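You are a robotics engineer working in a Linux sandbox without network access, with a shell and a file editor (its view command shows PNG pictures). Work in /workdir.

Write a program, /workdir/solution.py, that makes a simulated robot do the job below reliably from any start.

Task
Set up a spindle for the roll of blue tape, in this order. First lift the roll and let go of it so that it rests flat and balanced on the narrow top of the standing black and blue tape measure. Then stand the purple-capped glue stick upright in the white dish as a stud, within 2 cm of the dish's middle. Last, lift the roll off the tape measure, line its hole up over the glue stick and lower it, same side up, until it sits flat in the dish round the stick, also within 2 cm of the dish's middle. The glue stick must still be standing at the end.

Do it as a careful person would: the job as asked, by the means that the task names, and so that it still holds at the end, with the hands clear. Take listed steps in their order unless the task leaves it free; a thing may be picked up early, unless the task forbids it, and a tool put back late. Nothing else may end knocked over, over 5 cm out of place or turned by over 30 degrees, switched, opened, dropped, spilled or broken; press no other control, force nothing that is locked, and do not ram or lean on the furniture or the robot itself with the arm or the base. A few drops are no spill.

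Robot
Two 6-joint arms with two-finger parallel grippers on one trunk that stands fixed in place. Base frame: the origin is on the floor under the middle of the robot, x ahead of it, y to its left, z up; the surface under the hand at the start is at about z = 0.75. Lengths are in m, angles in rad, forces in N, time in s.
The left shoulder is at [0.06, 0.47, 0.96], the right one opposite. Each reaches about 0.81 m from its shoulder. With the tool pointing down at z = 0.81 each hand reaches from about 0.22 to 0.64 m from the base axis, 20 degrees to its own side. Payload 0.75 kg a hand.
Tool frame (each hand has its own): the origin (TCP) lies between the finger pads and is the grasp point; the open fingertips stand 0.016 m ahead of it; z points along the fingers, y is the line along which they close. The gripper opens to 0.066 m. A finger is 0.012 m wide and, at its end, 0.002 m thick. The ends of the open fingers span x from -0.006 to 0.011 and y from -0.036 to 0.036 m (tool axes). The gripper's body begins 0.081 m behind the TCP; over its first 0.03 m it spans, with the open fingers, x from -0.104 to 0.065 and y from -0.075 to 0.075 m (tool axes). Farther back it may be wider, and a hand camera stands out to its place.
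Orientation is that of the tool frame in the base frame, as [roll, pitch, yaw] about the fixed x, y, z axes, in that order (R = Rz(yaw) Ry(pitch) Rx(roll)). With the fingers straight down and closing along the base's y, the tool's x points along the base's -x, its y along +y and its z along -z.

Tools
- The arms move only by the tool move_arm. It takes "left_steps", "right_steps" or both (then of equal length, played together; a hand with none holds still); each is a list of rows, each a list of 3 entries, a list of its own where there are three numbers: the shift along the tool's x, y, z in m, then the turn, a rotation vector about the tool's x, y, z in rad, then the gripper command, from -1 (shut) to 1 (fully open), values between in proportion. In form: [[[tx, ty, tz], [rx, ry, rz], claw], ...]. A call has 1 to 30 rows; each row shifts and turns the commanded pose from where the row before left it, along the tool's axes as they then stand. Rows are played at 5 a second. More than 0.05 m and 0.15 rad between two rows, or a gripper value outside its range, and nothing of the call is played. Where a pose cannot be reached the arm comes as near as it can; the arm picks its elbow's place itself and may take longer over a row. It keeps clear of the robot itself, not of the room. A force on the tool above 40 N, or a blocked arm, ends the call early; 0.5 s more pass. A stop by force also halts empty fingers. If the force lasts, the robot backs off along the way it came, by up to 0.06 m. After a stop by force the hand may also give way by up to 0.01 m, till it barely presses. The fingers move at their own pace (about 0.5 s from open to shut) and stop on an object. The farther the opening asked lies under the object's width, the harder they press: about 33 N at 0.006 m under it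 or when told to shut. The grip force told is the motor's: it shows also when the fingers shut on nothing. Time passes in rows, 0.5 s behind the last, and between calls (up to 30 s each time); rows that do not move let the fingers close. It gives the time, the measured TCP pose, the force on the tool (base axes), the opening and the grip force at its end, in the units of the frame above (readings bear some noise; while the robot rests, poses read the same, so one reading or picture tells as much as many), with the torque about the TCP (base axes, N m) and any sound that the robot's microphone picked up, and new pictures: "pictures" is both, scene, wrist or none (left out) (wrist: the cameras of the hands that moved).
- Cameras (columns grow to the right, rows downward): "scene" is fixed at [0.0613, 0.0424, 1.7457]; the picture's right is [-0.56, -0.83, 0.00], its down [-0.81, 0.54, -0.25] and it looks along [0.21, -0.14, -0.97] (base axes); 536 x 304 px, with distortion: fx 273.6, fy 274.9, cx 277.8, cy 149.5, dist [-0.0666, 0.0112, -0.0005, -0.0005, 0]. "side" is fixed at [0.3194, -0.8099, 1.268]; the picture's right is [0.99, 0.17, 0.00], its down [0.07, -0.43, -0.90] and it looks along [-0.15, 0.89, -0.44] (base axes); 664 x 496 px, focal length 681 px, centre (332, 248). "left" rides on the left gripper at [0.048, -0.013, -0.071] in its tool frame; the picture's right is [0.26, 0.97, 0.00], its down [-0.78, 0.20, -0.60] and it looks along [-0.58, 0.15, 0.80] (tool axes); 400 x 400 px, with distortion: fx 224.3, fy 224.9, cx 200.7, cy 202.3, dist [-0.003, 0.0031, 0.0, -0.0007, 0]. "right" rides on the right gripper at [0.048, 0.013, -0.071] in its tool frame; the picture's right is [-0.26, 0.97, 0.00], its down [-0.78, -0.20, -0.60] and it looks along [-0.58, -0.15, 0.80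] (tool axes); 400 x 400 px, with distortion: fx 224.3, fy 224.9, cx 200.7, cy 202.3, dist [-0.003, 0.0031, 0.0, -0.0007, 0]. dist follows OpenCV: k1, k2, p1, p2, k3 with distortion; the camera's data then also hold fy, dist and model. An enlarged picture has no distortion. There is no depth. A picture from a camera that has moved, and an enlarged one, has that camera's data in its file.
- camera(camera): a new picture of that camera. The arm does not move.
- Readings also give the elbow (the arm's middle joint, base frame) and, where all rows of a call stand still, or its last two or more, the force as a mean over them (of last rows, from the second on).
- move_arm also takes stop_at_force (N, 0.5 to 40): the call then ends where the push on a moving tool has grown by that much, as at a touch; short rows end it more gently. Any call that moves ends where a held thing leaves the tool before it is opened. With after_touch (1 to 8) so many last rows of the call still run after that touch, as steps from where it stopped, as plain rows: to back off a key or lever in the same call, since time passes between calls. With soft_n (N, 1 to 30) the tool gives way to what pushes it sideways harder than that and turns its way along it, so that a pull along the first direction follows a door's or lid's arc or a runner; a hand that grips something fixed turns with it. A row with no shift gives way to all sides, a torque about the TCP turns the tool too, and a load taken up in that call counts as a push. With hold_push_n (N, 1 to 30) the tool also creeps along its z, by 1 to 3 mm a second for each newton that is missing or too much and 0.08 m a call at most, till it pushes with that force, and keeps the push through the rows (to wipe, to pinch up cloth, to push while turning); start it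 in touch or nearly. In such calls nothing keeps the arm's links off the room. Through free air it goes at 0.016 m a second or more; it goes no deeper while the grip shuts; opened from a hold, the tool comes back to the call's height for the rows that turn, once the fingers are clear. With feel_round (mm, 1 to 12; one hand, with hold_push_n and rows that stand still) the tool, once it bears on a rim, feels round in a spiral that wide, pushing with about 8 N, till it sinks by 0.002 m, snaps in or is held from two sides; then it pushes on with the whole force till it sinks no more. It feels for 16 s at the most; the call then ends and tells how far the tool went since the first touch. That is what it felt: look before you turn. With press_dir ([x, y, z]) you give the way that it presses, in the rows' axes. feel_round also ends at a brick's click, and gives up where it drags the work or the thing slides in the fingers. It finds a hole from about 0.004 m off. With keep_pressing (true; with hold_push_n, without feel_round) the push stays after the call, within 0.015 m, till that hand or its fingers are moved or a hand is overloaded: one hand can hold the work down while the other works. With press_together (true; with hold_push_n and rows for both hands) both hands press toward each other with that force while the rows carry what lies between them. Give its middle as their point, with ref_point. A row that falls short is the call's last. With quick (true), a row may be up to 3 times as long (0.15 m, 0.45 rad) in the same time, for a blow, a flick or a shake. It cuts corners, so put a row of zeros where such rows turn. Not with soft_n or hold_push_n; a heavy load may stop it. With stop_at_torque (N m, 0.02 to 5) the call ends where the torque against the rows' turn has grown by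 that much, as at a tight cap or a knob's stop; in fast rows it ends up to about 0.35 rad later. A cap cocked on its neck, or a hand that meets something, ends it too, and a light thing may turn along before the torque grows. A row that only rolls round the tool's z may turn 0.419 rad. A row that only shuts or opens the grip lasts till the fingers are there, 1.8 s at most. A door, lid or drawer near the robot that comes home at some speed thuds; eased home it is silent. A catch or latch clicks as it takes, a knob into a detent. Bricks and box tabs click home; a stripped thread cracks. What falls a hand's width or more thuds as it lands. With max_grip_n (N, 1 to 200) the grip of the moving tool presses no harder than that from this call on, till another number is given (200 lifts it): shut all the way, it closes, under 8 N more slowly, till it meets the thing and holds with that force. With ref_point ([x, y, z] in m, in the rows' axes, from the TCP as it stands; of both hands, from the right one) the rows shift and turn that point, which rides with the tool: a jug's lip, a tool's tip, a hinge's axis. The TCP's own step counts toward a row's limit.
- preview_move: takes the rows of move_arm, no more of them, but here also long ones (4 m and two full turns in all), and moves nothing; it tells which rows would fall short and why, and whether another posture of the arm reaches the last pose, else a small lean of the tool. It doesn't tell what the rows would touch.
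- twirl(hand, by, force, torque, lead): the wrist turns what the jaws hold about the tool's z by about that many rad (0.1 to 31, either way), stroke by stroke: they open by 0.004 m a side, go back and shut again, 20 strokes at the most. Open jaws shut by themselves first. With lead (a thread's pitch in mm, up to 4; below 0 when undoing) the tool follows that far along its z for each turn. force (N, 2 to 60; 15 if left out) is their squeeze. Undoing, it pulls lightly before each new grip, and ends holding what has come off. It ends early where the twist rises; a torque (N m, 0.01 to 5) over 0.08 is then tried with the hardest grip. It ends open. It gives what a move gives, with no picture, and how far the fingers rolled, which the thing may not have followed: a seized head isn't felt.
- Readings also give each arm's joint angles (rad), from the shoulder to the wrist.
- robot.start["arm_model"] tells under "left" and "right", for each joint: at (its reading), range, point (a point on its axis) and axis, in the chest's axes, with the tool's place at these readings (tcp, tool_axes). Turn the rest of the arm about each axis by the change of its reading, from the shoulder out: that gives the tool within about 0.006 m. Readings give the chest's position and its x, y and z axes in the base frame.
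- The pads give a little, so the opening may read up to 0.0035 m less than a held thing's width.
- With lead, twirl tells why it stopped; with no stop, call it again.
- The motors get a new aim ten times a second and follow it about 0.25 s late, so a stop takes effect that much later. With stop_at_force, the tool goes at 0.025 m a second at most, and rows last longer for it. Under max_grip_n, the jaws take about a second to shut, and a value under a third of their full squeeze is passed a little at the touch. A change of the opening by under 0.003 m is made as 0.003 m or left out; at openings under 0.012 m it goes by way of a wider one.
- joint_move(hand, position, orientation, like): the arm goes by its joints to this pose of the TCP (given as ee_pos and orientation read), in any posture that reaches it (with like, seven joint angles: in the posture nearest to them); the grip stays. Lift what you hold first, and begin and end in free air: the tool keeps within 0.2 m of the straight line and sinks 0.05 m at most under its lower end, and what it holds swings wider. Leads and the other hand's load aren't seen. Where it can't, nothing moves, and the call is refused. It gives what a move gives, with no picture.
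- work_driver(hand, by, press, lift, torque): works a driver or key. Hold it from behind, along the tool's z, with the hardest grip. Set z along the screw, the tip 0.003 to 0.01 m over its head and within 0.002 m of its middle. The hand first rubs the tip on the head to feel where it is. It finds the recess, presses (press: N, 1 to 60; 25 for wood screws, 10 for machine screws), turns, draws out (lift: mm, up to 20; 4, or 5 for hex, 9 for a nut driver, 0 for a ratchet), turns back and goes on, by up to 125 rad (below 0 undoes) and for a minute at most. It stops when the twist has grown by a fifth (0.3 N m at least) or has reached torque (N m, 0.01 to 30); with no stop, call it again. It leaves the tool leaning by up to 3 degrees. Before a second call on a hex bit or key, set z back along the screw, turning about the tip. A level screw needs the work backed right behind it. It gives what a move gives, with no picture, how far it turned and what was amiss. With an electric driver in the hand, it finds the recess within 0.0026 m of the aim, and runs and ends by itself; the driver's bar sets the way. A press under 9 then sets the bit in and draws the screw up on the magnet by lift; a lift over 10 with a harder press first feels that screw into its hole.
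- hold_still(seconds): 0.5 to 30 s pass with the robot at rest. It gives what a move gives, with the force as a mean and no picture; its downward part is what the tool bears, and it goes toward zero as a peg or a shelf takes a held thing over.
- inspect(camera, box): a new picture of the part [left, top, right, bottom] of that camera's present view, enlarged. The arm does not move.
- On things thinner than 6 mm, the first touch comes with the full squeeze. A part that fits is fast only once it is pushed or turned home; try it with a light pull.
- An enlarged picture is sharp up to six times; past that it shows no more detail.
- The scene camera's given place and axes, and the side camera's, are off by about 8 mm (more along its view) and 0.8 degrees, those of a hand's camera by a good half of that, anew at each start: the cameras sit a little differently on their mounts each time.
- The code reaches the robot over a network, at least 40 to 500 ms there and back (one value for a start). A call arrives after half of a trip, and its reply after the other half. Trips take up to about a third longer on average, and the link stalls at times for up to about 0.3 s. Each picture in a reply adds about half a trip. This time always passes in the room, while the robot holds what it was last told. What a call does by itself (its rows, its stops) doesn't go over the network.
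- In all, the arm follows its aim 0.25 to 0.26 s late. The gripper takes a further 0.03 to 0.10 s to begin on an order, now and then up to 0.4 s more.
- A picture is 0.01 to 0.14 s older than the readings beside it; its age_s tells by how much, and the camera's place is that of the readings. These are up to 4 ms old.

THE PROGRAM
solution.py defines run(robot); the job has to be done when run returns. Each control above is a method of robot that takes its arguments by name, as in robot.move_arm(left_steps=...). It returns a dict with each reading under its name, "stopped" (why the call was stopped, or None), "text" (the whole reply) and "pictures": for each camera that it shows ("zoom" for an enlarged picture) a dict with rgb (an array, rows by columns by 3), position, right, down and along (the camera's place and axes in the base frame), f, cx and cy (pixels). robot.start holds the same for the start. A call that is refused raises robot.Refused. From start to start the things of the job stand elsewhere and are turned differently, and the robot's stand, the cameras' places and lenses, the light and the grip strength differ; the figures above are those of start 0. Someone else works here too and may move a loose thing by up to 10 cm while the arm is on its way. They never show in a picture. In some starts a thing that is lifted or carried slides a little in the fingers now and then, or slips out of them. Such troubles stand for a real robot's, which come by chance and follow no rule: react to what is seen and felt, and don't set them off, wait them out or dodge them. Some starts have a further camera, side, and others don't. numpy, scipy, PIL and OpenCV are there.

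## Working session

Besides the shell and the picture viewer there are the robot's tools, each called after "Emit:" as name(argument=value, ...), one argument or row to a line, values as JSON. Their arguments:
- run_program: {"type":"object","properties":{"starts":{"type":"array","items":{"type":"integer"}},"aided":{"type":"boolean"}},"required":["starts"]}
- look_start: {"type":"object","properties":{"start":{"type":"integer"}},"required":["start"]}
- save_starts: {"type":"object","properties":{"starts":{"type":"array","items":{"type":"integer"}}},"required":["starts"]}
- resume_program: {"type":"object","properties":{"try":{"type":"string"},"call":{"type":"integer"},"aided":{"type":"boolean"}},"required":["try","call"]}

Start 0 reads:
clock: 0.0
left_ee_pos: [0.3518, 0.0417, 1.0115]
left_orientation: [3.128, -0.007, -3.142]
left_wrist_force: [0.6, -1.5, 1.2]
left_torque: [-0.02, 0.04, 0.03]
left_finger_gap: 0.0659
left_grasp_force: 0.1
left_joint angles: [0.974, 0.628, 0.0, 0.796, -0.002, 1.733, 0.972]
left_elbow: [0.186, 0.284, 1.1681]
right_ee_pos: [0.4412, -0.3642, 1.061]
right_orientation: [-3.138, -0.011, -3.142]
right_wrist_force: [1.1, -0.4, 0.7]
right_torque: [-0.02, -0.05, -0.01]
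right_finger_gap: 0.0659
right_grasp_force: 0.1
right_joint angles: [0.271, 0.133, 0.0, 1.403, 0.0, 1.62, 0.269]
right_elbow: [0.1554, -0.444, 1.25]
chest position: [-0.0, -0.0001, 0.9599]
chest axes: [[1.0, -0.0002, 0.0], [0.0002, 1.0, 0.0], [0.0, 0.0, 1.0]]
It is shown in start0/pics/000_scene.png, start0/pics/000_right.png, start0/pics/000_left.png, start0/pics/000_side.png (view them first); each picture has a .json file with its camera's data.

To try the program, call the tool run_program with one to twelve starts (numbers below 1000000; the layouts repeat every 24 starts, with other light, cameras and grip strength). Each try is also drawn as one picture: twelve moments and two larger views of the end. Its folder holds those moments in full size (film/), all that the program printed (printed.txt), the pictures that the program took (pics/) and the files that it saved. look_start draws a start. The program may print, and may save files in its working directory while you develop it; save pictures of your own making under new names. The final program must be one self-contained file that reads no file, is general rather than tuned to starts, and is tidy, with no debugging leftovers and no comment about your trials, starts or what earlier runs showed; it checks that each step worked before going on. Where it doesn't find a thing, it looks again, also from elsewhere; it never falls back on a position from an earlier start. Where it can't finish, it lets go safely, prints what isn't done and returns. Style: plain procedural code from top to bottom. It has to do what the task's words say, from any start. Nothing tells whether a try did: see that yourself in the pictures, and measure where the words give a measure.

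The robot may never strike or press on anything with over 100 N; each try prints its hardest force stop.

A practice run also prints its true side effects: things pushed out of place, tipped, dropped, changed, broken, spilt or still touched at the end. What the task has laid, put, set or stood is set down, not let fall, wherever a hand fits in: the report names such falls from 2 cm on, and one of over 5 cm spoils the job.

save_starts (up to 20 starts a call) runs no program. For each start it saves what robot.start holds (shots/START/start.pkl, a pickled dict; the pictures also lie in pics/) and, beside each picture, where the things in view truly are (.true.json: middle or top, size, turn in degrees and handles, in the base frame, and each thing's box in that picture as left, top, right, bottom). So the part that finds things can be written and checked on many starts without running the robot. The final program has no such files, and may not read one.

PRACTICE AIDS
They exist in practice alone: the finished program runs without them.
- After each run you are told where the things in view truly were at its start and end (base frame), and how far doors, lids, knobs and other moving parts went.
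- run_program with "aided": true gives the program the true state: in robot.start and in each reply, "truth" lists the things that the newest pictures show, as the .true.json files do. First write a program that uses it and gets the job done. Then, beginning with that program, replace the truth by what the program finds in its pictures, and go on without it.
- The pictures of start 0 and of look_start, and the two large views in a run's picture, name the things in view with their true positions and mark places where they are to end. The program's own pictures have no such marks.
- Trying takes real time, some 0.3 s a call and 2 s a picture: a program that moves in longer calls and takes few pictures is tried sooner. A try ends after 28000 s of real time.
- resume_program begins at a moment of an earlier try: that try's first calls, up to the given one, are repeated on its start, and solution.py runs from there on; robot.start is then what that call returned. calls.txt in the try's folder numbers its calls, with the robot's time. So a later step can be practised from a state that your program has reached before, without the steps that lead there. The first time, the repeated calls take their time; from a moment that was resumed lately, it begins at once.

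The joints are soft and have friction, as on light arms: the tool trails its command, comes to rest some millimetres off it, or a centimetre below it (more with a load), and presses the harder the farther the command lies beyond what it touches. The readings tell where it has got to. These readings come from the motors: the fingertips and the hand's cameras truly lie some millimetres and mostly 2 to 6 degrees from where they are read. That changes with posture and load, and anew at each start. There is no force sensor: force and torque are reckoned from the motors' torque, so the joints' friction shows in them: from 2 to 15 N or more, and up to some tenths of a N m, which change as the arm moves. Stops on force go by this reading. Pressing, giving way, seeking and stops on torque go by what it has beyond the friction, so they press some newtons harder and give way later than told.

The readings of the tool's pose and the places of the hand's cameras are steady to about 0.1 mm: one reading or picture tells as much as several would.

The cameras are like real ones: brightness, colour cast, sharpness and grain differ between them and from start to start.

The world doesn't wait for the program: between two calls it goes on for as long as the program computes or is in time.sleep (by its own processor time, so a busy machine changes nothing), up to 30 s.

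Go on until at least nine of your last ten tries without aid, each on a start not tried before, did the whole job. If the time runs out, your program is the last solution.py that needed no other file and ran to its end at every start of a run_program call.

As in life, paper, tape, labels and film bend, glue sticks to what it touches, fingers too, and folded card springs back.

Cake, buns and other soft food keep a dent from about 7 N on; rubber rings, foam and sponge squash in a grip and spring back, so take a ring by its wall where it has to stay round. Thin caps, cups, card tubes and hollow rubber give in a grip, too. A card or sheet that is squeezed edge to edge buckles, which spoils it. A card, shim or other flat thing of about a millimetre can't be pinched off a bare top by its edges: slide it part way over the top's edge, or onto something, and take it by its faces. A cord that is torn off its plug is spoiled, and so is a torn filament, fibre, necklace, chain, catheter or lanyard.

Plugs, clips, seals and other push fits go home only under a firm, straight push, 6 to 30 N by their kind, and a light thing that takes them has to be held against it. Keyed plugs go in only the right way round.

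```bash
cd /workdir; ls -laR . | head -50; cat start0/pics/*.json; nproc; python3 -c "import cv2, scipy, numpy; print(cv2.__version__, scipy.__version__, numpy.__version__)"
```

```text
.:
total 16
drwxr-xr-x  4 agent agent 4096 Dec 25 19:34 .
drwxr-xr-x 22 root  root  4096 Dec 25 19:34 ..
drwxr-xr-x  2 agent agent 4096 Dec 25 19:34 pics
drwxr-xr-x  3 agent agent 4096 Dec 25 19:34 start0

./pics:
total 8
drwxr-xr-x 2 agent agent 4096 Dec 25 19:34 .
drwxr-xr-x 4 agent agent 4096 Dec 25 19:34 ..

./start0:
total 12
drwxr-xr-x 3 agent agent 4096 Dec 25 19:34 .
drwxr-xr-x 4 agent agent 4096 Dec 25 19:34 ..
drwxr-xr-x 2 agent agent 4096 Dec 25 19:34 pics

./start0/pics:
total 1208
drwxr-xr-x 2 agent agent   4096 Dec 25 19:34 .
drwxr-xr-x 3 agent agent   4096 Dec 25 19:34 ..
-rw-r--r-- 1 agent agent    273 Jan  1  1970 000_left.json
-rw-r--r-- 1 agent agent 232719 Jan  1  1970 000_left.png
-rw-r--r-- 1 agent agent    273 Jan  1  1970 000_right.json
-rw-r--r-- 1 agent agent 199692 Jan  1  1970 000_right.png
-rw-r--r-- 1 agent agent    278 Jan  1  1970 000_scene.json
-rw-r--r-- 1 agent agent 245147 Jan  1  1970 000_scene.png
-rw-r--r-- 1 agent agent    194 Jan  1  1970 000_side.json
-rw-r--r-- 1 agent agent 531881 Jan  1  1970 000_side.png
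{"position": [0.3043, 0.0281, 1.0816], "right": [-0.2546, 0.9669, 0.0155], "down": [0.7812, 0.1961, 0.5928], "along": [0.5702, 0.1629, -0.8052], "f": 224.3, "cx": 200.7, "cy": 202.3, "fy": 224.9, "dist": [-0.003, 0.0031, 0.0, -0.0007, 0], "model": "radial", "age_s": 0.051}{"position": [0.394, -0.3507, 1.132], "right": [0.2555, 0.9667, -0.0066], "down": [0.783, -0.2028, 0.5881], "along": [0.5671, -0.1555, -0.8088], "f": 224.3, "cx": 200.7, "cy": 202.3, "fy": 224.9, "dist": [-0.003, 0.0031, 0.0, -0.0007, 0], "model": "radial", "age_s": 0.043}{"position": [0.0613, 0.0424, 1.7457], "right": [-0.555, -0.8318, 0.0], "down": [-0.8054, 0.5374, -0.2499], "along": [0.2079, -0.1387, -0.9683], "f": 273.6, "cx": 277.8, "cy": 149.5, "fy": 274.9, "dist": [-0.0666, 0.0112, -0.0005, -0.0005, 0], "model": "radial", "age_s": 0.018}{"position": [0.3194, -0.8099, 1.268], "right": [0.9851, 0.1717, 0.0], "down": [0.0749, -0.4295, -0.9], "along": [-0.1545, 0.8866, -0.4359], "f": 681.4, "cx": 332.0, "cy": 248.0, "age_s": 0.035}2
4.12.0 1.16.1 2.3.5
```

View /workdir/start0/pics/000_scene.png

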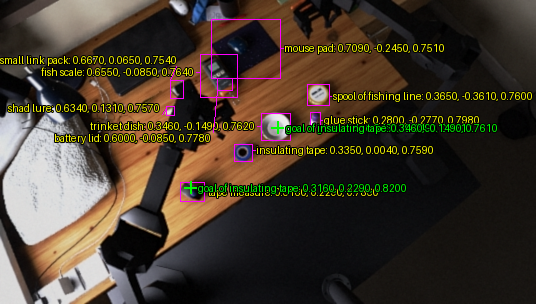

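View /workdir/start0/pics/000_right.png

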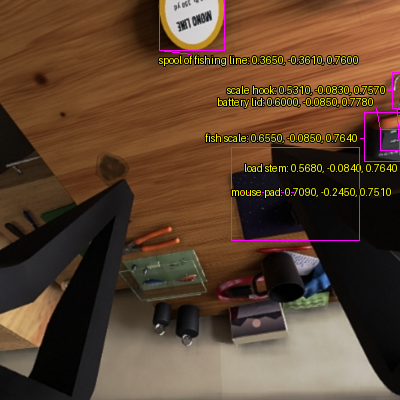

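View /workdir/start0/pics/000_left.png

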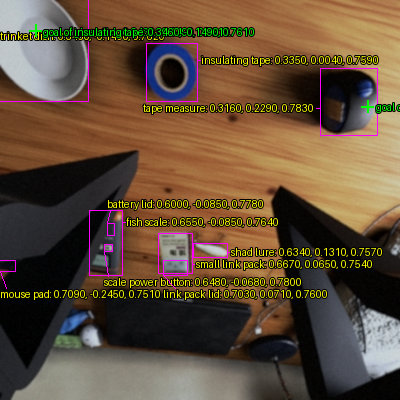

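View /workdir/start0/pics/000_side.png

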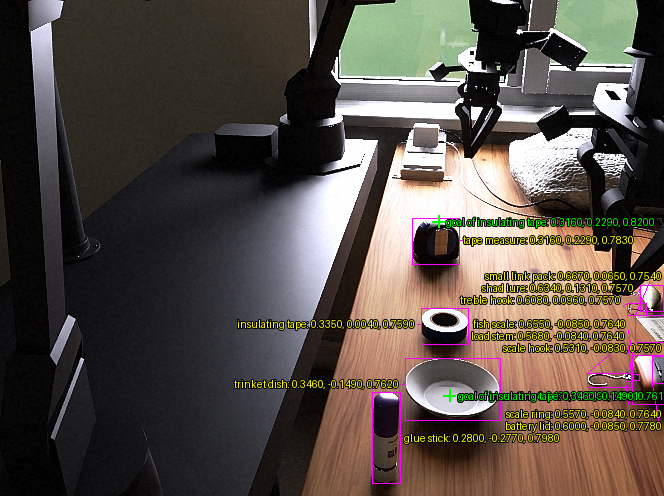

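Emit:
save_starts(
  starts=[0,1,2,3,4,5,6,7,8,9,10,11,12,13,14,15,16,17,18,19],
)

```text
shots/0: start.pkl, pics/000_scene.true.json, pics/000_right.true.json, pics/000_left.true.json, pics/000_side.true.json
shots/1: start.pkl, pics/000_scene.true.json, pics/000_right.true.json, pics/000_left.true.json, pics/000_side.true.json
shots/2: start.pkl, pics/000_scene.true.json, pics/000_right.true.json, pics/000_left.true.json, pics/000_side.true.json
shots/3: start.pkl, pics/000_scene.true.json, pics/000_right.true.json, pics/000_left.true.json, pics/000_side.true.json
shots/4: start.pkl, pics/000_scene.true.json, pics/000_right.true.json, pics/000_left.true.json, pics/000_side.true.json
shots/5: start.pkl, pics/000_scene.true.json, pics/000_right.true.json, pics/000_left.true.json, pics/000_side.true.json
shots/6: start.pkl, pics/000_scene.true.json, pics/000_right.true.json, pics/000_left.true.json, pics/000_side.true.json
shots/7: start.pkl, pics/000_scene.true.json, pics/000_right.true.json, pics/000_left.true.json, pics/000_side.true.json
shots/8: start.pkl, pics/000_scene.true.json, pics/000_right.true.json, pics/000_left.true.json, pics/000_side.true.json
shots/9: start.pkl, pics/000_scene.true.json, pics/000_right.true.json, pics/000_left.true.json, pics/000_side.true.json
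shots/10: start.pkl, pics/000_scene.true.json, pics/000_right.true.json, pics/000_left.true.json, pics/000_side.true.json
shots/11: start.pkl, pics/000_scene.true.json, pics/000_right.true.json, pics/000_left.true.json, pics/000_side.true.json
shots/12: start.pkl, pics/000_scene.true.json, pics/000_right.true.json, pics/000_left.true.json, pics/000_side.true.json
shots/13: start.pkl, pics/000_scene.true.json, pics/000_right.true.json, pics/000_left.true.json, pics/000_side.true.json
shots/14: start.pkl, pics/000_scene.true.json, pics/000_right.true.json, pics/000_left.true.json, pics/000_side.true.json
shots/15: start.pkl, pics/000_scene.true.json, pics/000_right.true.json, pics/000_left.true.json, pics/000_side.true.json
shots/16: start.pkl, pics/000_scene.true.json, pics/000_right.true.json, pics/000_left.true.json, pics/000_side.true.json
shots/17: start.pkl, pics/000_scene.true.json, pics/000_right.true.json, pics/000_left.true.json, pics/000_side.true.json
shots/18: start.pkl, pics/000_scene.true.json, pics/000_right.true.json, pics/000_left.true.json, pics/000_side.true.json
shots/19: start.pkl, pics/000_scene.true.json, pics/000_right.true.json, pics/000_left.true.json, pics/000_side.true.json
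```

Emit:
save_starts(
  starts=[20,21,22,23,24,25,26,27,28,29,30,31,32,33,34,35,36,37,38,39],
)

```text
shots/20: start.pkl, pics/000_scene.true.json, pics/000_right.true.json, pics/000_left.true.json, pics/000_side.true.json
shots/21: start.pkl, pics/000_scene.true.json, pics/000_right.true.json, pics/000_left.true.json, pics/000_side.true.json
shots/22: start.pkl, pics/000_scene.true.json, pics/000_right.true.json, pics/000_left.true.json, pics/000_side.true.json
shots/23: start.pkl, pics/000_scene.true.json, pics/000_right.true.json, pics/000_left.true.json, pics/000_side.true.json
shots/24: start.pkl, pics/000_scene.true.json, pics/000_right.true.json, pics/000_left.true.json, pics/000_side.true.json
shots/25: start.pkl, pics/000_scene.true.json, pics/000_right.true.json, pics/000_left.true.json, pics/000_side.true.json
shots/26: start.pkl, pics/000_scene.true.json, pics/000_right.true.json, pics/000_left.true.json, pics/000_side.true.json
shots/27: start.pkl, pics/000_scene.true.json, pics/000_right.true.json, pics/000_left.true.json, pics/000_side.true.json
shots/28: start.pkl, pics/000_scene.true.json, pics/000_right.true.json, pics/000_left.true.json, pics/000_side.true.json
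shots/29: start.pkl, pics/000_scene.true.json, pics/000_right.true.json, pics/000_left.true.json, pics/000_side.true.json
shots/30: start.pkl, pics/000_scene.true.json, pics/000_right.true.json, pics/000_left.true.json, pics/000_side.true.json
shots/31: start.pkl, pics/000_scene.true.json, pics/000_right.true.json, pics/000_left.true.json, pics/000_side.true.json
shots/32: start.pkl, pics/000_scene.true.json, pics/000_right.true.json, pics/000_left.true.json, pics/000_side.true.json
shots/33: start.pkl, pics/000_scene.true.json, pics/000_right.true.json, pics/000_left.true.json, pics/000_side.true.json
shots/34: start.pkl, pics/000_scene.true.json, pics/000_right.true.json, pics/000_left.true.json, pics/000_side.true.json
shots/35: start.pkl, pics/000_scene.true.json, pics/000_right.true.json, pics/000_left.true.json, pics/000_side.true.json
shots/36: start.pkl, pics/000_scene.true.json, pics/000_right.true.json, pics/000_left.true.json, pics/000_side.true.json
shots/37: start.pkl, pics/000_scene.true.json, pics/000_right.true.json, pics/000_left.true.json, pics/000_side.true.json
shots/38: start.pkl, pics/000_scene.true.json, pics/000_right.true.json, pics/000_left.true.json, pics/000_side.true.json
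shots/39: start.pkl, pics/000_scene.true.json, pics/000_right.true.json, pics/000_left.true.json, pics/000_side.true.json
```

```bash
cd /workdir; cat shots/0/pics/000_scene.true.json; echo; cat shots/0/pics/000_left.true.json; echo; python3 -c "
import pickle
s=pickle.load(open('shots/0/start.pkl','rb'))
for k,v in s.items():
    if k=='pictures':
        for c,p in v.items(): print(c,{a:(b if a!='rgb' else b.shape) for a,b in p.items()})
    else: print(k,repr(v))
"; ls shots/0/pics
```

```text
{"time_s": 0.0, "things": [{"name": "insulating tape", "centre": [0.335, 0.004, 0.759], "size": [0.062, 0.062, 0.019], "yaw": -46.0, "tilt": 0, "foot_top_z": [0.75, 0.769], "box": [234, 144, 252, 161]}, {"name": "tape measure", "centre": [0.316, 0.229, 0.783], "size": [0.072, 0.032, 0.067], "yaw": -155.0, "tilt": 1, "foot_top_z": [0.75, 0.817], "box": [180, 182, 204, 201]}, {"name": "glue stick", "centre": [0.28, -0.277, 0.798], "size": [0.025, 0.024, 0.097], "yaw": 60.0, "tilt": 0, "foot_top_z": [0.75, 0.847], "box": [310, 112, 320, 127]}, {"name": "trinket dish", "centre": [0.346, -0.149, 0.762], "size": [0.11, 0.11, 0.024], "yaw": -112.0, "tilt": 0, "foot_top_z": [0.75, 0.774], "box": [261, 113, 290, 140]}, {"name": "spool of fishing line", "centre": [0.365, -0.361, 0.76], "size": [0.08, 0.08, 0.021], "yaw": -90.0, "tilt": 0, "foot_top_z": [0.75, 0.771], "box": [307, 84, 329, 105]}, {"name": "scale hook", "centre": [0.531, -0.083, 0.757], "moves": "turns", "axis": [-0.26, 0.0, 0.97], "pivot": [0.555, -0.084, 0.763], "now": -0.1, "shut_open": [-100.0, 100.0]}, {"name": "scale ring", "centre": [0.557, -0.084, 0.764], "moves": "turns", "axis": [-0.01, -1.0, 0.0], "pivot": [0.56, -0.084, 0.764], "now": 15.1, "shut_open": [-100.0, 100.0]}, {"name": "load stem", "centre": [0.568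, -0.084, 0.764], "moves": "slides", "axis": [-1.0, 0.01, 0.0], "now": -0.0, "shut_open": [-0.001, 0.006]}, {"name": "treble hook", "centre": [0.608, 0.096, 0.757], "size": [0.024, 0.018, 0.016], "yaw": 175.0, "tilt": 2, "foot_top_z": [0.749, 0.765]}, {"name": "battery lid", "centre": [0.6, -0.085, 0.778], "handles": [[0.587, -0.084, 0.782]], "moves": "turns", "axis": [0.01, 1.0, 0.0], "pivot": [0.616, -0.085, 0.779], "now": -0.0, "shut_open": [0.0, 120.0], "box": [217, 78, 232, 90]}, {"name": "shad lure", "centre": [0.634, 0.131, 0.757], "size": [0.077, 0.035, 0.013], "yaw": -99.0, "tilt": 0, "foot_top_z": [0.75, 0.763], "box": [166, 106, 174, 115]}, {"name": "scale power button", "centre": [0.648, -0.068, 0.78], "moves": "slides", "axis": [0.0, 0.0, -1.0], "now": -0.0, "shut_open": [0.0, 0.002]}, {"name": "fish scale", "centre": [0.655, -0.085, 0.764], "size": [0.072, 0.175, 0.029], "yaw": -91.0, "tilt": 0, "foot_top_z": [0.75, 0.779], "box": [200, 54, 237, 97]}, {"name": "small link pack", "centre": [0.667, 0.065, 0.754], "size": [0.064, 0.118, 0.009], "yaw": -77.0, "tilt": 0, "foot_top_z": [0.75, 0.759], "box": [170, 80, 183, 98]}, {"name": "mouse pad", "centre": [0.709, -0.245, 0.751], "size": [0.23, 0.19, 0.003], "yaw": -91.0, "tilt": 0, "foot_top_z": [0.75, 0.753], "box": [211, 19, 280, 78]}, {"name": "link pack lid", "centre": [0.703, 0.071, 0.76], "handles": [[0.724, 0.075, 0.76]], "moves": "turns", "axis": [0.23, -0.97, 0.0], "pivot": [0.681, 0.065, 0.76], "now": -0.0, "shut_open": [0.0, 170.0]}]}
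{"time_s": 0.0, "things": [{"name": "insulating tape", "centre": [0.335, 0.004, 0.759], "size": [0.062, 0.062, 0.019], "yaw": -46.0, "tilt": 0, "foot_top_z": [0.75, 0.769], "box": [146, 43, 197, 101]}, {"name": "tape measure", "centre": [0.316, 0.229, 0.783], "size": [0.072, 0.032, 0.067], "yaw": -155.0, "tilt": 1, "foot_top_z": [0.75, 0.817], "box": [320, 68, 377, 135]}, {"name": "glue stick", "centre": [0.28, -0.277, 0.798], "size": [0.025, 0.024, 0.097], "yaw": 60.0, "tilt": 0, "foot_top_z": [0.75, 0.847]}, {"name": "trinket dish", "centre": [0.346, -0.149, 0.762], "size": [0.11, 0.11, 0.024], "yaw": -112.0, "tilt": 0, "foot_top_z": [0.75, 0.774], "box": [-3, -1, 88, 101]}, {"name": "spool of fishing line", "centre": [0.365, -0.361, 0.76], "size": [0.08, 0.08, 0.021], "yaw": -90.0, "tilt": 0, "foot_top_z": [0.75, 0.771]}, {"name": "scale hook", "centre": [0.531, -0.083, 0.757], "moves": "turns", "axis": [-0.26, 0.0, 0.97], "pivot": [0.555, -0.084, 0.763], "now": -0.1, "shut_open": [-100.0, 100.0]}, {"name": "scale ring", "centre": [0.557, -0.084, 0.764], "moves": "turns", "axis": [-0.01, -1.0, 0.0], "pivot": [0.56, -0.084, 0.764], "now": 15.1, "shut_open": [-100.0, 100.0]}, {"name": "load stem", "centre": [0.568, -0.084, 0.764], "moves": "slides", "axis": [-1.0, 0.01, 0.0], "now": -0.0, "shut_open": [-0.001, 0.006]}, {"name": "treble hook", "centre": [0.608, 0.096, 0.757], "size": [0.024, 0.018, 0.016], "yaw": 175.0, "tilt": 2, "foot_top_z": [0.749, 0.765]}, {"name": "battery lid", "centre": [0.6, -0.085, 0.778], "handles": [[0.587, -0.084, 0.782]], "moves": "turns", "axis": [0.01, 1.0, 0.0], "pivot": [0.616, -0.085, 0.779], "now": -0.0, "shut_open": [0.0, 120.0], "box": [107, 223, 114, 235]}, {"name": "shad lure", "centre": [0.634, 0.131, 0.757], "size": [0.077, 0.035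, 0.013], "yaw": -99.0, "tilt": 0, "foot_top_z": [0.75, 0.763], "box": [193, 243, 227, 257]}, {"name": "scale power button", "centre": [0.648, -0.068, 0.78], "moves": "slides", "axis": [0.0, 0.0, -1.0], "now": -0.0, "shut_open": [0.0, 0.002], "box": [104, 244, 112, 251]}, {"name": "fish scale", "centre": [0.655, -0.085, 0.764], "size": [0.072, 0.175, 0.029], "yaw": -91.0, "tilt": 0, "foot_top_z": [0.75, 0.779], "box": [89, 210, 122, 275]}, {"name": "small link pack", "centre": [0.667, 0.065, 0.754], "size": [0.064, 0.118, 0.009], "yaw": -77.0, "tilt": 0, "foot_top_z": [0.75, 0.759], "box": [158, 233, 192, 273]}, {"name": "mouse pad", "centre": [0.709, -0.245, 0.751], "size": [0.23, 0.19, 0.003], "yaw": -91.0, "tilt": 0, "foot_top_z": [0.75, 0.753], "box": [-2, 260, 15, 271]}, {"name": "link pack lid", "centre": [0.703, 0.071, 0.76], "handles": [[0.724, 0.075, 0.76]], "moves": "turns", "axis": [0.23, -0.97, 0.0], "pivot": [0.681, 0.065, 0.76], "now": -0.0, "shut_open": [0.0, 170.0], "box": [163, 260, 187, 275]}]}
stopped None
text 'clock: 0.0\nleft_ee_pos: [0.3518, 0.0417, 1.0115]\nleft_orientation: [3.128, -0.007, -3.142]\nleft_wrist_force: [0.6, -1.5, 1.2]\nleft_torque: [-0.02, 0.04, 0.03]\nleft_finger_gap: 0.0659\nleft_grasp_force: 0.1\nleft_joint angles: [0.974, 0.628, 0.0, 0.796, -0.002, 1.733, 0.972]\nleft_elbow: [0.186, 0.284, 1.1681]\nright_ee_pos: [0.4412, -0.3642, 1.061]\nright_orientation: [-3.138, -0.011, -3.142]\nright_wrist_force: [1.1, -0.4, 0.7]\nright_torque: [-0.02, -0.05, -0.01]\nright_finger_gap: 0.0659\nright_grasp_force: 0.1\nright_joint angles: [0.271, 0.133, 0.0, 1.403, 0.0, 1.62, 0.269]\nright_elbow: [0.1554, -0.444, 1.25]\nchest position: [-0.0, -0.0001, 0.9599]\nchest axes: [[1.0, -0.0002, 0.0], [0.0002, 1.0, 0.0], [0.0, 0.0, 1.0]]'
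clock 0.0
left_ee_pos [0.3518, 0.0417, 1.0115]
left_orientation [3.128, -0.007, -3.142]
left_wrist_force [0.6, -1.5, 1.2]
left_torque [-0.02, 0.04, 0.03]
left_finger_gap 0.0659
left_grasp_force 0.1
left_joint angles [0.974, 0.628, 0.0, 0.796, -0.002, 1.733, 0.972]
left_elbow [0.186, 0.284, 1.1681]
right_ee_pos [0.4412, -0.3642, 1.061]
right_orientation [-3.138, -0.011, -3.142]
right_wrist_force [1.1, -0.4, 0.7]
right_torque [-0.02, -0.05, -0.01]
right_finger_gap 0.0659
right_grasp_force 0.1
right_joint angles [0.271, 0.133, 0.0, 1.403, 0.0, 1.62, 0.269]
right_elbow [0.1554, -0.444, 1.25]
chest position [-0.0, -0.0001, 0.9599]
chest axes [[1.0, -0.0002, 0.0], [0.0002, 1.0, 0.0], [0.0, 0.0, 1.0]]
scene {'position': array([0.0613, 0.0424, 1.7457]), 'right': array([-0.555 , -0.8318,  0.    ]), 'down': array([-0.8054,  0.5374, -0.2499]), 'along': array([ 0.2079, -0.1387, -0.9683]), 'f': 273.6, 'cx': 277.8, 'cy': 149.5, 'fy': 274.9, 'dist': array([-0.0666,  0.0112, -0.0005, -0.0005,  0.    ]), 'model': 'radial', 'age_s': 0.018, 'rgb': (304, 536, 3)}
right {'position': array([ 0.394 , -0.3507,  1.132 ]), 'right': array([ 0.2555,  0.9667, -0.0066]), 'down': array([ 0.783 , -0.2028,  0.5881]), 'along': array([ 0.5671, -0.1555, -0.8088]), 'f': 224.3, 'cx': 200.7, 'cy': 202.3, 'fy': 224.9, 'dist': array([-0.003 ,  0.0031,  0.    , -0.0007,  0.    ]), 'model': 'radial', 'age_s': 0.043, 'rgb': (400, 400, 3)}
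left {'position': array([0.3043, 0.0281, 1.0816]), 'right': array([-0.2546,  0.9669,  0.0155]), 'down': array([0.7812, 0.1961, 0.5928]), 'along': array([ 0.5702,  0.1629, -0.8052]), 'f': 224.3, 'cx': 200.7, 'cy': 202.3, 'fy': 224.9, 'dist': array([-0.003 ,  0.0031,  0.    , -0.0007,  0.    ]), 'model': 'radial', 'age_s': 0.051, 'rgb': (400, 400, 3)}
side {'position': array([ 0.3194, -0.8099,  1.268 ]), 'right': array([0.9851, 0.1717, 0.    ]), 'down': array([ 0.0749, -0.4295, -0.9   ]), 'along': array([-0.1545,  0.8866, -0.4359]), 'f': 681.4, 'cx': 332.0, 'cy': 248.0, 'age_s': 0.035, 'rgb': (496, 664, 3)}
arm_model {'left': {'at': [0.97302, 0.62867, 0.0, 0.79587, -0.00087, 1.73311, 0.97145], 'range': [[-3.05433, 3.05433], [-1.81514, 1.22173], [0.0, 0.0], [0.03491, 3.10669], [-3.05433, 3.05433], [-1.8326, 2.19911], [-3.05433, 3.05433]], 'point': [[0.06, 0.47, -0.0481], [0.06, 0.47, 0.0], [0.06, 0.47, 0.0], [0.1864, 0.2844, 0.2076], [0.2977, 0.1208, 0.2368], [0.3534, 0.039, 0.2514], [0.3525, 0.0405, 0.1466]], 'axis': [[0.0, 0.0, -1.0], [0.8266, 0.5628, 0.0], [0.0, 0.0, 0.0], [0.8266, 0.5628, 0.0], [-0.5567, 0.8178, -0.1458], [0.8265, 0.5629, 0.0009], [0.0083, -0.0138, 0.9999]], 'slides': [False, False, False, False, False, False, False], 'tcp': [0.3518, 0.0418, 0.0516], 'tool_axes': [[-1.0, 0.0007, 0.0075], [0.0008, 0.9999, 0.0138], [-0.0075, 0.0138, -0.9999]]}, 'right': {'at': [0.27105, 0.13177, 0.0, 1.40237, -0.00035, 1.61984, 0.2693], 'range': [[-3.05433, 3.05433], [-1.81514, 1.22173], [0.0, 0.0], [0.03491, 3.10669], [-3.05433, 3.05433], [-1.8326, 2.19911], [-3.05433, 3.05433]], 'point': [[0.06, -0.47, -0.048], [0.06, -0.47, 0.0], [0.06, -0.47, 0.0], [0.1549, -0.4436, 0.2896], [0.3474, -0.3901, 0.2969], [0.4437, -0.3634, 0.3005], [0.4425, -0.3637, 0.1958]], 'axis': [[0.0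, 0.0, 1.0], [-0.2678, 0.9635, 0.0], [0.0, 0.0, 0.0], [-0.2678, 0.9635, 0.0], [0.9628, 0.2676, 0.0365], [-0.2677, 0.9635, -0.0003], [-0.0119, -0.0036, -0.9999]], 'slides': [False, False, False, False, False, False, False], 'tcp': [0.4414, -0.3641, 0.1008], 'tool_axes': [[-0.9999, -0.0009, 0.0111], [-0.0009, 1.0, -0.0036], [-0.0111, -0.0036, -0.9999]]}}
000_left.json
000_left.png
000_left.true.json
000_right.json
000_right.png
000_right.true.json
000_scene.json
000_scene.png
000_scene.true.json
000_side.json
000_side.png
000_side.true.json
```

```bash
cd /workdir; cat > tab.py <<'E'
import json,pickle,numpy as np
for s in range(40):
    t=json.load(open(f'shots/{s}/pics/000_scene.true.json'))['things']
    st=pickle.load(open(f'shots/{s}/start.pkl','rb'))
    o=f'{s:2d} '
    for n in ['insulating tape','tape measure','glue stick','trinket dish']:
        for x in t:
            if x['name']==n: o+=f"{n[:4]} {x['centre']} {x['size']} {x['yaw']:.0f} {'' if 'box' in x else 'NOBOX'}|"
    print(o)
    print('    ',[ (x['name'],x['centre'][:2]) for x in t if 'size' in x and x['name'] not in ['insulating tape','tape measure','glue stick','trinket dish'] and x['centre'][0]<0.55], st['left_ee_pos'],st['right_ee_pos'],st['chest position'],list(st['pictures']))
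E
python3 tab.py
```

```text
 0 insu [0.335, 0.004, 0.759] [0.062, 0.062, 0.019] -46 |tape [0.316, 0.229, 0.783] [0.072, 0.032, 0.067] -155 |glue [0.28, -0.277, 0.798] [0.025, 0.024, 0.097] 60 |trin [0.346, -0.149, 0.762] [0.11, 0.11, 0.024] -112 |
     [('spool of fishing line', [0.365, -0.361])] [0.3518, 0.0417, 1.0115] [0.4412, -0.3642, 1.061] [-0.0, -0.0001, 0.9599] ['scene', 'right', 'left', 'side']
 1 insu [0.325, -0.122, 0.759] [0.062, 0.062, 0.019] -164 |tape [0.42, 0.124, 0.783] [0.072, 0.032, 0.067] 1 |glue [0.402, -0.278, 0.798] [0.025, 0.024, 0.097] -79 |trin [0.461, -0.161, 0.762] [0.11, 0.11, 0.024] -146 |
     [('spool of fishing line', [0.365, -0.478])] [0.3493, 0.0576, 1.0079] [0.4086, -0.3714, 0.9775] [-0.0001, -0.0002, 0.96] ['scene', 'right', 'left', 'side']
 2 insu [0.427, 0.001, 0.759] [0.062, 0.062, 0.019] 150 |tape [0.41, 0.286, 0.783] [0.072, 0.032, 0.067] 142 |glue [0.321, -0.338, 0.798] [0.025, 0.024, 0.097] -123 |trin [0.321, -0.175, 0.762] [0.11, 0.11, 0.024] 123 |
     [('spool of fishing line', [0.365, -0.466])] [0.3433, 0.087, 0.9822] [0.4016, -0.3233, 0.9811] [0.0001, 0.0001, 0.9599] ['scene', 'right', 'left', 'side']
 3 insu [0.363, -0.04, 0.759] [0.062, 0.062, 0.019] -160 |tape [0.41, 0.144, 0.783] [0.072, 0.032, 0.067] 14 |glue [0.428, -0.423, 0.798] [0.025, 0.024, 0.097] -95 |trin [0.384, -0.168, 0.762] [0.11, 0.11, 0.024] 118 |
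     [('spool of fishing line', [0.365, -0.512])] [0.2899, 0.0117, 1.0424] [0.3632, -0.2688, 0.9985] [0.0003, -0.0002, 0.9599] ['scene', 'right', 'left', 'side']
 4 insu [0.301, -0.076, 0.759] [0.062, 0.062, 0.019] -176 |tape [0.284, 0.107, 0.783] [0.072, 0.032, 0.067] 169 |glue [0.426, -0.405, 0.798] [0.025, 0.024, 0.097] 132 |trin [0.304, -0.401, 0.762] [0.11, 0.11, 0.024] -80 |
     [('spool of fishing line', [0.365, -0.588])] [0.2846, -0.052, 0.9496] [0.3034, -0.387, 1.074] [0.0001, 0.0, 0.96] ['scene', 'right', 'left', 'side']
 5 insu [0.269, 0.173, 0.759] [0.062, 0.062, 0.019] 25 |tape [0.438, 0.336, 0.783] [0.072, 0.032, 0.067] -135 |glue [0.253, -0.149, 0.798] [0.025, 0.024, 0.097] -53 |trin [0.458, 0.089, 0.762] [0.11, 0.11, 0.024] 63 |
     [('spool of fishing line', [0.365, -0.322])] [0.3467, 0.3325, 1.0128] [0.3516, -0.0391, 0.9782] [-0.0001, 0.0, 0.9601] ['scene', 'right', 'left', 'side']
 6 insu [0.322, 0.044, 0.759] [0.062, 0.062, 0.019] 57 |tape [0.393, 0.168, 0.783] [0.072, 0.032, 0.067] 41 |glue [0.432, -0.271, 0.798] [0.025, 0.024, 0.097] 153 |trin [0.45, 0.013, 0.762] [0.11, 0.11, 0.024] -82 |
     [] [0.3352, 0.1154, 1.037] [0.2748, -0.0924, 1.0645] [0.0, -0.0, 0.96] ['scene', 'right', 'left', 'side']
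 7 insu [0.383, 0.086, 0.759] [0.062, 0.062, 0.019] -173 |tape [0.461, 0.07, 0.783] [0.072, 0.032, 0.067] 89 |glue [0.342, -0.377, 0.798] [0.025, 0.024, 0.097] 18 |trin [0.382, -0.187, 0.762] [0.11, 0.11, 0.024] 13 |
     [('spool of fishing line', [0.365, -0.447])] [0.2888, 0.0061, 0.9509] [0.3732, -0.3391, 1.0463] [0.0001, 0.0001, 0.9601] ['scene', 'right', 'left', 'side']
 8 insu [0.399, 0.038, 0.759] [0.062, 0.062, 0.019] -140 |tape [0.42, 0.192, 0.783] [0.072, 0.032, 0.067] -12 |glue [0.297, -0.181, 0.798] [0.025, 0.024, 0.097] -98 |trin [0.45, -0.107, 0.762] [0.11, 0.11, 0.024] -76 |
     [('spool of fishing line', [0.365, -0.428])] [0.3378, 0.1066, 1.0082] [0.4162, -0.2188, 0.993] [-0.0, 0.0001, 0.9602] ['scene', 'right', 'left', 'side']
 9 insu [0.276, 0.187, 0.759] [0.062, 0.062, 0.019] 152 |tape [0.224, 0.345, 0.783] [0.072, 0.032, 0.067] 62 |glue [0.444, -0.096, 0.798] [0.025, 0.024, 0.097] 5 |trin [0.293, -0.012, 0.762] [0.11, 0.11, 0.024] -55 |
     [('fish scale', [0.452, 0.403])] [0.4085, 0.3189, 0.9748] [0.3483, -0.063, 1.0077] [-0.0002, 0.0002, 0.9598] ['scene', 'right', 'left', 'side']
10 insu [0.27, -0.075, 0.759] [0.062, 0.062, 0.019] -50 |tape [0.302, 0.084, 0.783] [0.072, 0.032, 0.067] -166 |glue [0.455, -0.507, 0.798] [0.025, 0.024, 0.097] 176 |trin [0.306, -0.301, 0.762] [0.11, 0.11, 0.024] -13 |
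     [('spool of fishing line', [0.365, -0.565])] [0.284, -0.0542, 0.9487] [0.3491, -0.3773, 1.0518] [-0.0001, -0.0, 0.9599] ['scene', 'right', 'left', 'side']
11 insu [0.334, 0.011, 0.759] [0.062, 0.062, 0.019] -31 |tape [0.371, 0.112, 0.783] [0.072, 0.032, 0.067] -166 |glue [0.453, -0.335, 0.798] [0.025, 0.024, 0.097] 66 |trin [0.359, -0.229, 0.762] [0.11, 0.11, 0.024] 121 |
     [('spool of fishing line', [0.415, -0.595])] [0.3508, 0.0469, 1.0071] [0.3277, -0.3554, 1.0532] [-0.0001, 0.0001, 0.9599] ['scene', 'right', 'left', 'side']
12 insu [0.435, -0.182, 0.759] [0.062, 0.062, 0.019] 16 |tape [0.449, 0.126, 0.783] [0.072, 0.032, 0.067] -108 |glue [0.4, -0.43, 0.798] [0.025, 0.024, 0.097] 155 |trin [0.455, -0.299, 0.762] [0.11, 0.11, 0.024] -176 |
     [('spool of fishing line', [0.415, -0.569])] [0.2901, 0.0049, 1.0551] [0.3098, -0.3339, 0.9741] [-0.0001, 0.0001, 0.9598] ['scene', 'right', 'left', 'side']
13 insu [0.488, 0.028, 0.759] [0.062, 0.062, 0.019] -3 |tape [0.376, 0.243, 0.783] [0.072, 0.032, 0.067] -137 |glue [0.341, -0.33, 0.798] [0.025, 0.024, 0.097] 9 |trin [0.502, -0.162, 0.762] [0.11, 0.11, 0.024] -119 |
     [('spool of fishing line', [0.415, -0.492])] [0.2828, 0.0643, 1.0563] [0.4006, -0.3169, 1.0026] [-0.0, 0.0001, 0.96] ['scene', 'right', 'left', 'side']
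14 insu [0.311, 0.009, 0.759] [0.062, 0.062, 0.019] 74 |tape [0.433, 0.076, 0.783] [0.072, 0.032, 0.067] -65 |glue [0.425, -0.353, 0.798] [0.025, 0.024, 0.097] -145 |trin [0.299, -0.238, 0.762] [0.11, 0.11, 0.024] -50 |
     [('spool of fishing line', [0.365, -0.541])] [0.3541, 0.0024, 0.9809] [0.3564, -0.3524, 1.0106] [0.0, -0.0002, 0.9601] ['scene', 'right', 'left', 'side']
15 insu [0.302, -0.144, 0.759] [0.062, 0.062, 0.019] 135 |tape [0.311, -0.023, 0.783] [0.072, 0.032, 0.067] 42 |glue [0.386, -0.432, 0.798] [0.025, 0.024, 0.097] -6 |trin [0.426, -0.24, 0.762] [0.11, 0.11, 0.024] -168 |
     [('spool of fishing line', [0.415, -0.602])] [0.2892, -0.0094, 0.9495] [0.3264, -0.371, 1.0124] [-0.0001, 0.0001, 0.9601] ['scene', 'right', 'left', 'side']
16 insu [0.351, 0.13, 0.759] [0.062, 0.062, 0.019] 96 |tape [0.45, 0.144, 0.783] [0.072, 0.032, 0.067] 173 |glue [0.462, -0.123, 0.798] [0.025, 0.024, 0.097] -177 |trin [0.458, -0.039, 0.762] [0.11, 0.11, 0.024] -3 |
     [] [0.3674, 0.2003, 0.9955] [0.2676, -0.1114, 1.0763] [-0.0001, -0.0, 0.96] ['scene', 'right', 'left', 'side']
17 insu [0.392, 0.302, 0.759] [0.062, 0.062, 0.019] -89 |tape [0.251, 0.345, 0.783] [0.072, 0.032, 0.067] 146 |glue [0.317, -0.047, 0.798] [0.025, 0.024, 0.097] -19 |trin [0.373, 0.09, 0.762] [0.11, 0.11, 0.024] 75 |
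     [('spool of fishing line', [0.365, -0.26])] [0.3514, 0.4178, 1.0188] [0.353, -0.0234, 0.9925] [-0.0001, -0.0001, 0.9602] ['scene', 'right', 'left', 'side']
18 insu [0.48, 0.064, 0.759] [0.062, 0.062, 0.019] -102 |tape [0.457, 0.22, 0.783] [0.072, 0.032, 0.067] -115 |glue [0.45, -0.307, 0.798] [0.025, 0.024, 0.097] 69 |trin [0.391, -0.13, 0.762] [0.11, 0.11, 0.024] 88 |
     [('spool of fishing line', [0.501, -0.46])] [0.3444, 0.0813, 0.9841] [0.3622, -0.2094, 1.0467] [0.0001, -0.0, 0.9599] ['scene', 'right', 'left', 'side']
19 insu [0.408, -0.034, 0.759] [0.062, 0.062, 0.019] -6 |tape [0.301, 0.317, 0.783] [0.072, 0.032, 0.067] -72 |glue [0.28, -0.206, 0.798] [0.025, 0.024, 0.097] 88 |trin [0.416, -0.227, 0.762] [0.11, 0.11, 0.024] -35 |
     [('spool of fishing line', [0.365, -0.417])] [0.35, 0.0528, 0.9797] [0.3312, -0.2546, 1.0332] [0.0, 0.0, 0.9599] ['scene', 'right', 'left', 'side']
20 insu [0.337, 0.263, 0.759] [0.062, 0.062, 0.019] 156 |tape [0.441, 0.218, 0.783] [0.072, 0.032, 0.067] 166 |glue [0.307, -0.167, 0.798] [0.025, 0.024, 0.097] -116 |trin [0.328, 0.094, 0.762] [0.11, 0.11, 0.024] -62 |
     [] [0.3346, 0.2501, 1.0472] [0.2895, -0.0134, 1.058] [-0.0001, -0.0001, 0.9599] ['scene', 'right', 'left', 'side']
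21 insu [0.492, -0.021, 0.759] [0.062, 0.062, 0.019] 18 |tape [0.36, 0.113, 0.783] [0.072, 0.032, 0.067] 176 |glue [0.483, -0.317, 0.798] [0.025, 0.024, 0.097] 92 |trin [0.371, -0.149, 0.762] [0.11, 0.11, 0.024] -175 |
     [('spool of fishing line', [0.415, -0.47])] [0.2869, 0.0422, 1.0492] [0.3378, -0.3046, 0.9843] [0.0002, -0.0002, 0.9598] ['scene', 'right', 'left', 'side']
22 insu [0.308, -0.036, 0.759] [0.062, 0.062, 0.019] 88 |tape [0.297, 0.061, 0.783] [0.072, 0.032, 0.067] 6 |glue [0.391, -0.448, 0.798] [0.025, 0.024, 0.097] 24 |trin [0.284, -0.357, 0.762] [0.11, 0.11, 0.024] -111 |
     [('spool of fishing line', [0.315, -0.561])] [0.2844, -0.0535, 0.9489] [0.391, -0.4426, 1.0267] [0.0001, 0.0001, 0.96] ['scene', 'right', 'left', 'side']
23 insu [0.342, 0.193, 0.759] [0.062, 0.062, 0.019] -148 |tape [0.246, 0.283, 0.783] [0.072, 0.032, 0.067] 4 |glue [0.304, -0.28, 0.798] [0.025, 0.024, 0.097] 171 |trin [0.31, -0.072, 0.762] [0.11, 0.11, 0.024] -116 |
     [('spool of fishing line', [0.365, -0.379])] [0.3302, 0.1283, 1.0512] [0.336, -0.1109, 1.0521] [-0.0001, 0.0001, 0.9599] ['scene', 'right', 'left', 'side']
24 insu [0.335, 0.004, 0.759] [0.062, 0.062, 0.019] -45 |tape [0.316, 0.229, 0.783] [0.072, 0.032, 0.067] -155 |glue [0.28, -0.277, 0.798] [0.025, 0.024, 0.097] 60 |trin [0.346, -0.149, 0.762] [0.11, 0.11, 0.024] -112 |
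     [('spool of fishing line', [0.365, -0.361])] [0.3464, 0.0744, 1.0252] [0.3923, -0.2358, 0.9756] [0.0, -0.0, 0.9598] ['scene', 'right', 'left', 'side']
25 insu [0.325, -0.122, 0.759] [0.062, 0.062, 0.019] -164 |tape [0.42, 0.124, 0.783] [0.072, 0.032, 0.067] 1 |glue [0.402, -0.278, 0.798] [0.025, 0.024, 0.097] -79 |trin [0.461, -0.161, 0.762] [0.11, 0.11, 0.024] -146 |
     [('spool of fishing line', [0.365, -0.478])] [0.2898, 0.0209, 1.0679] [0.3458, -0.2959, 0.9905] [-0.0001, -0.0, 0.96] ['scene', 'right', 'left', 'side']
26 insu [0.427, 0.001, 0.759] [0.062, 0.062, 0.019] 150 |tape [0.41, 0.286, 0.783] [0.072, 0.032, 0.067] 142 |glue [0.321, -0.338, 0.798] [0.025, 0.024, 0.097] -123 |trin [0.321, -0.175, 0.762] [0.11, 0.11, 0.024] 123 |
     [('spool of fishing line', [0.365, -0.466])] [0.3462, 0.0754, 1.0052] [0.3862, -0.3368, 0.9799] [0.0, -0.0001, 0.96] ['scene', 'right', 'left', 'side']
27 insu [0.363, -0.04, 0.759] [0.062, 0.062, 0.019] -160 |tape [0.41, 0.144, 0.783] [0.072, 0.032, 0.067] 14 |glue [0.428, -0.423, 0.798] [0.025, 0.024, 0.097] -95 |trin [0.384, -0.168, 0.762] [0.11, 0.11, 0.024] 118 |
     [('spool of fishing line', [0.365, -0.512])] [0.2901, 0.0031, 1.0139] [0.3399, -0.2839, 0.992] [-0.0001, 0.0001, 0.9599] ['scene', 'right', 'left', 'side']
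28 insu [0.301, -0.076, 0.759] [0.062, 0.062, 0.019] -176 |tape [0.284, 0.107, 0.783] [0.072, 0.032, 0.067] 169 |glue [0.426, -0.405, 0.798] [0.025, 0.024, 0.097] 132 |trin [0.304, -0.401, 0.762] [0.11, 0.11, 0.024] -80 |
     [('spool of fishing line', [0.365, -0.588])] [0.2845, -0.0521, 0.9496] [0.3699, -0.392, 1.0485] [0.0002, -0.0002, 0.96] ['scene', 'right', 'left', 'side']
29 insu [0.269, 0.173, 0.759] [0.062, 0.062, 0.019] 25 |tape [0.438, 0.336, 0.783] [0.072, 0.032, 0.067] -135 |glue [0.253, -0.149, 0.798] [0.025, 0.024, 0.097] -53 |trin [0.458, 0.089, 0.762] [0.11, 0.11, 0.024] 63 |
     [('spool of fishing line', [0.365, -0.322])] [0.3428, 0.2975, 1.0018] [0.3489, -0.0593, 1.0] [0.0, 0.0001, 0.9601] ['scene', 'right', 'left', 'side']
30 insu [0.322, 0.044, 0.759] [0.062, 0.062, 0.019] 57 |tape [0.393, 0.168, 0.783] [0.072, 0.032, 0.067] 41 |glue [0.432, -0.271, 0.798] [0.025, 0.024, 0.097] 153 |trin [0.45, 0.013, 0.762] [0.11, 0.11, 0.024] -82 |
     [('spool of fishing line', [0.462, -0.41])] [0.3173, 0.1577, 1.0292] [0.3161, -0.1594, 1.0667] [0.0002, -0.0001, 0.9599] ['scene', 'right', 'left', 'side']
31 insu [0.383, 0.086, 0.759] [0.062, 0.062, 0.019] -173 |tape [0.461, 0.07, 0.783] [0.072, 0.032, 0.067] 89 |glue [0.342, -0.377, 0.798] [0.025, 0.024, 0.097] 18 |trin [0.382, -0.187, 0.762] [0.11, 0.11, 0.024] 12 |
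     [('spool of fishing line', [0.365, -0.447])] [0.3485, 0.061, 0.9963] [0.4488, -0.3883, 1.0175] [0.0001, 0.0002, 0.9599] ['scene', 'right', 'left', 'side']
32 insu [0.399, 0.038, 0.759] [0.062, 0.062, 0.019] -140 |tape [0.42, 0.192, 0.783] [0.072, 0.032, 0.067] -12 |glue [0.297, -0.181, 0.798] [0.025, 0.024, 0.097] -98 |trin [0.45, -0.107, 0.762] [0.11, 0.11, 0.024] -76 |
     [('spool of fishing line', [0.365, -0.428])] [0.3265, 0.1377, 0.9981] [0.322, -0.1476, 1.044] [0.0, 0.0001, 0.96] ['scene', 'right', 'left', 'side']
33 insu [0.276, 0.187, 0.759] [0.062, 0.062, 0.019] 152 |tape [0.224, 0.345, 0.783] [0.072, 0.032, 0.067] 62 |glue [0.444, -0.096, 0.798] [0.025, 0.024, 0.097] 5 |trin [0.293, -0.012, 0.762] [0.11, 0.11, 0.024] -55 |
     [('fish scale', [0.452, 0.403]), ('treble hook', [0.291, 0.498]), ('small link pack', [0.355, 0.518])] [0.3925, 0.27, 1.0352] [0.2889, -0.0154, 1.0041] [0.0001, -0.0, 0.9601] ['scene', 'right', 'left', 'side']
34 insu [0.27, -0.075, 0.759] [0.062, 0.062, 0.019] -50 |tape [0.302, 0.084, 0.783] [0.072, 0.032, 0.067] -166 |glue [0.455, -0.507, 0.798] [0.025, 0.024, 0.097] 176 |trin [0.306, -0.301, 0.762] [0.11, 0.11, 0.024] -13 |
     [('spool of fishing line', [0.365, -0.565])] [0.2861, -0.0429, 0.9494] [0.3304, -0.4996, 1.0231] [-0.0001, -0.0001, 0.9601] ['scene', 'right', 'left', 'side']
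35 insu [0.334, 0.011, 0.759] [0.062, 0.062, 0.019] -31 |tape [0.371, 0.112, 0.783] [0.072, 0.032, 0.067] -166 |glue [0.453, -0.335, 0.798] [0.025, 0.024, 0.097] 66 |trin [0.359, -0.229, 0.762] [0.11, 0.11, 0.024] 121 |
     [('spool of fishing line', [0.415, -0.595])] [0.289, -0.0093, 0.95] [0.3878, -0.3393, 1.0722] [-0.0002, 0.0001, 0.9599] ['scene', 'right', 'left', 'side']
36 insu [0.435, -0.182, 0.759] [0.062, 0.062, 0.019] 16 |tape [0.449, 0.126, 0.783] [0.072, 0.032, 0.067] -108 |glue [0.4, -0.43, 0.798] [0.025, 0.024, 0.097] 154 |trin [0.455, -0.299, 0.762] [0.11, 0.11, 0.024] -176 |
     [('spool of fishing line', [0.415, -0.569])] [0.2884, -0.0217, 0.9497] [0.3811, -0.4634, 1.0738] [-0.0, -0.0002, 0.9599] ['scene', 'right', 'left', 'side']
37 insu [0.488, 0.028, 0.759] [0.062, 0.062, 0.019] -3 |tape [0.376, 0.243, 0.783] [0.072, 0.032, 0.067] -137 |glue [0.341, -0.33, 0.798] [0.025, 0.024, 0.097] 9 |trin [0.502, -0.162, 0.762] [0.11, 0.11, 0.024] -119 |
     [('spool of fishing line', [0.415, -0.492])] [0.2875, 0.0397, 1.0759] [0.3538, -0.2226, 0.9902] [0.0001, 0.0, 0.96] ['scene', 'right', 'left', 'side']
38 insu [0.311, 0.009, 0.759] [0.062, 0.062, 0.019] 74 |tape [0.433, 0.076, 0.783] [0.072, 0.032, 0.067] -65 |glue [0.425, -0.353, 0.798] [0.025, 0.024, 0.097] -145 |trin [0.299, -0.238, 0.762] [0.11, 0.11, 0.024] -50 |
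     [('spool of fishing line', [0.365, -0.541])] [0.3543, 0.0126, 1.0244] [0.3136, -0.3142, 1.0252] [0.0, 0.0, 0.9603] ['scene', 'right', 'left', 'side']
39 insu [0.302, -0.144, 0.759] [0.062, 0.062, 0.019] 135 |tape [0.311, -0.023, 0.783] [0.072, 0.032, 0.067] 42 |glue [0.386, -0.432, 0.798] [0.025, 0.024, 0.097] -6 |trin [0.426, -0.24, 0.762] [0.11, 0.11, 0.024] -168 |
     [('spool of fishing line', [0.415, -0.602])] [0.2891, -0.018, 0.9868] [0.3079, -0.3724, 0.9808] [-0.0002, -0.0001, 0.9599] ['scene', 'right', 'left', 'side']
```

```bash
cd /workdir; cat > mont.py <<'E'
import sys,cv2,numpy as np
def mont(files,out,cols,scale=1.0,labels=None):
    ims=[cv2.imread(f) if isinstance(f,str) else f for f in files]
    ims=[cv2.resize(i,None,fx=scale,fy=scale,interpolation=cv2.INTER_AREA if scale<1 else cv2.INTER_CUBIC) for i in ims]
    h=max(i.shape[0] for i in ims);w=max(i.shape[1] for i in ims)
    rows=(len(ims)+cols-1)//cols
    M=np.zeros((rows*h,cols*w,3),np.uint8)
    for k,i in enumerate(ims):
        r,c=divmod(k,cols)
        M[r*h:r*h+i.shape[0],c*w:c*w+i.shape[1]]=i
        if labels: cv2.putText(M,str(labels[k]),(c*w+3,r*h+14),0,0.5,(0,255,0),1)
    cv2.imwrite(out,M)
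if __name__=='__main__':
    mont(sys.argv[4:],sys.argv[1],int(sys.argv[2]),float(sys.argv[3]),[f.split('/')[-1][:-4] for f in sys.argv[4:]])
E
mkdir -p v; python3 -c "
from mont import *
mont([f'shots/{s}/pics/000_scene.png' for s in range(12)],'v/a.png',3,1,list(range(12)))
mont([f'shots/{s}/pics/000_scene.png' for s in range(12,24)],'v/b.png',3,1,list(range(12,24)))
"
```

```text
(no output)
```

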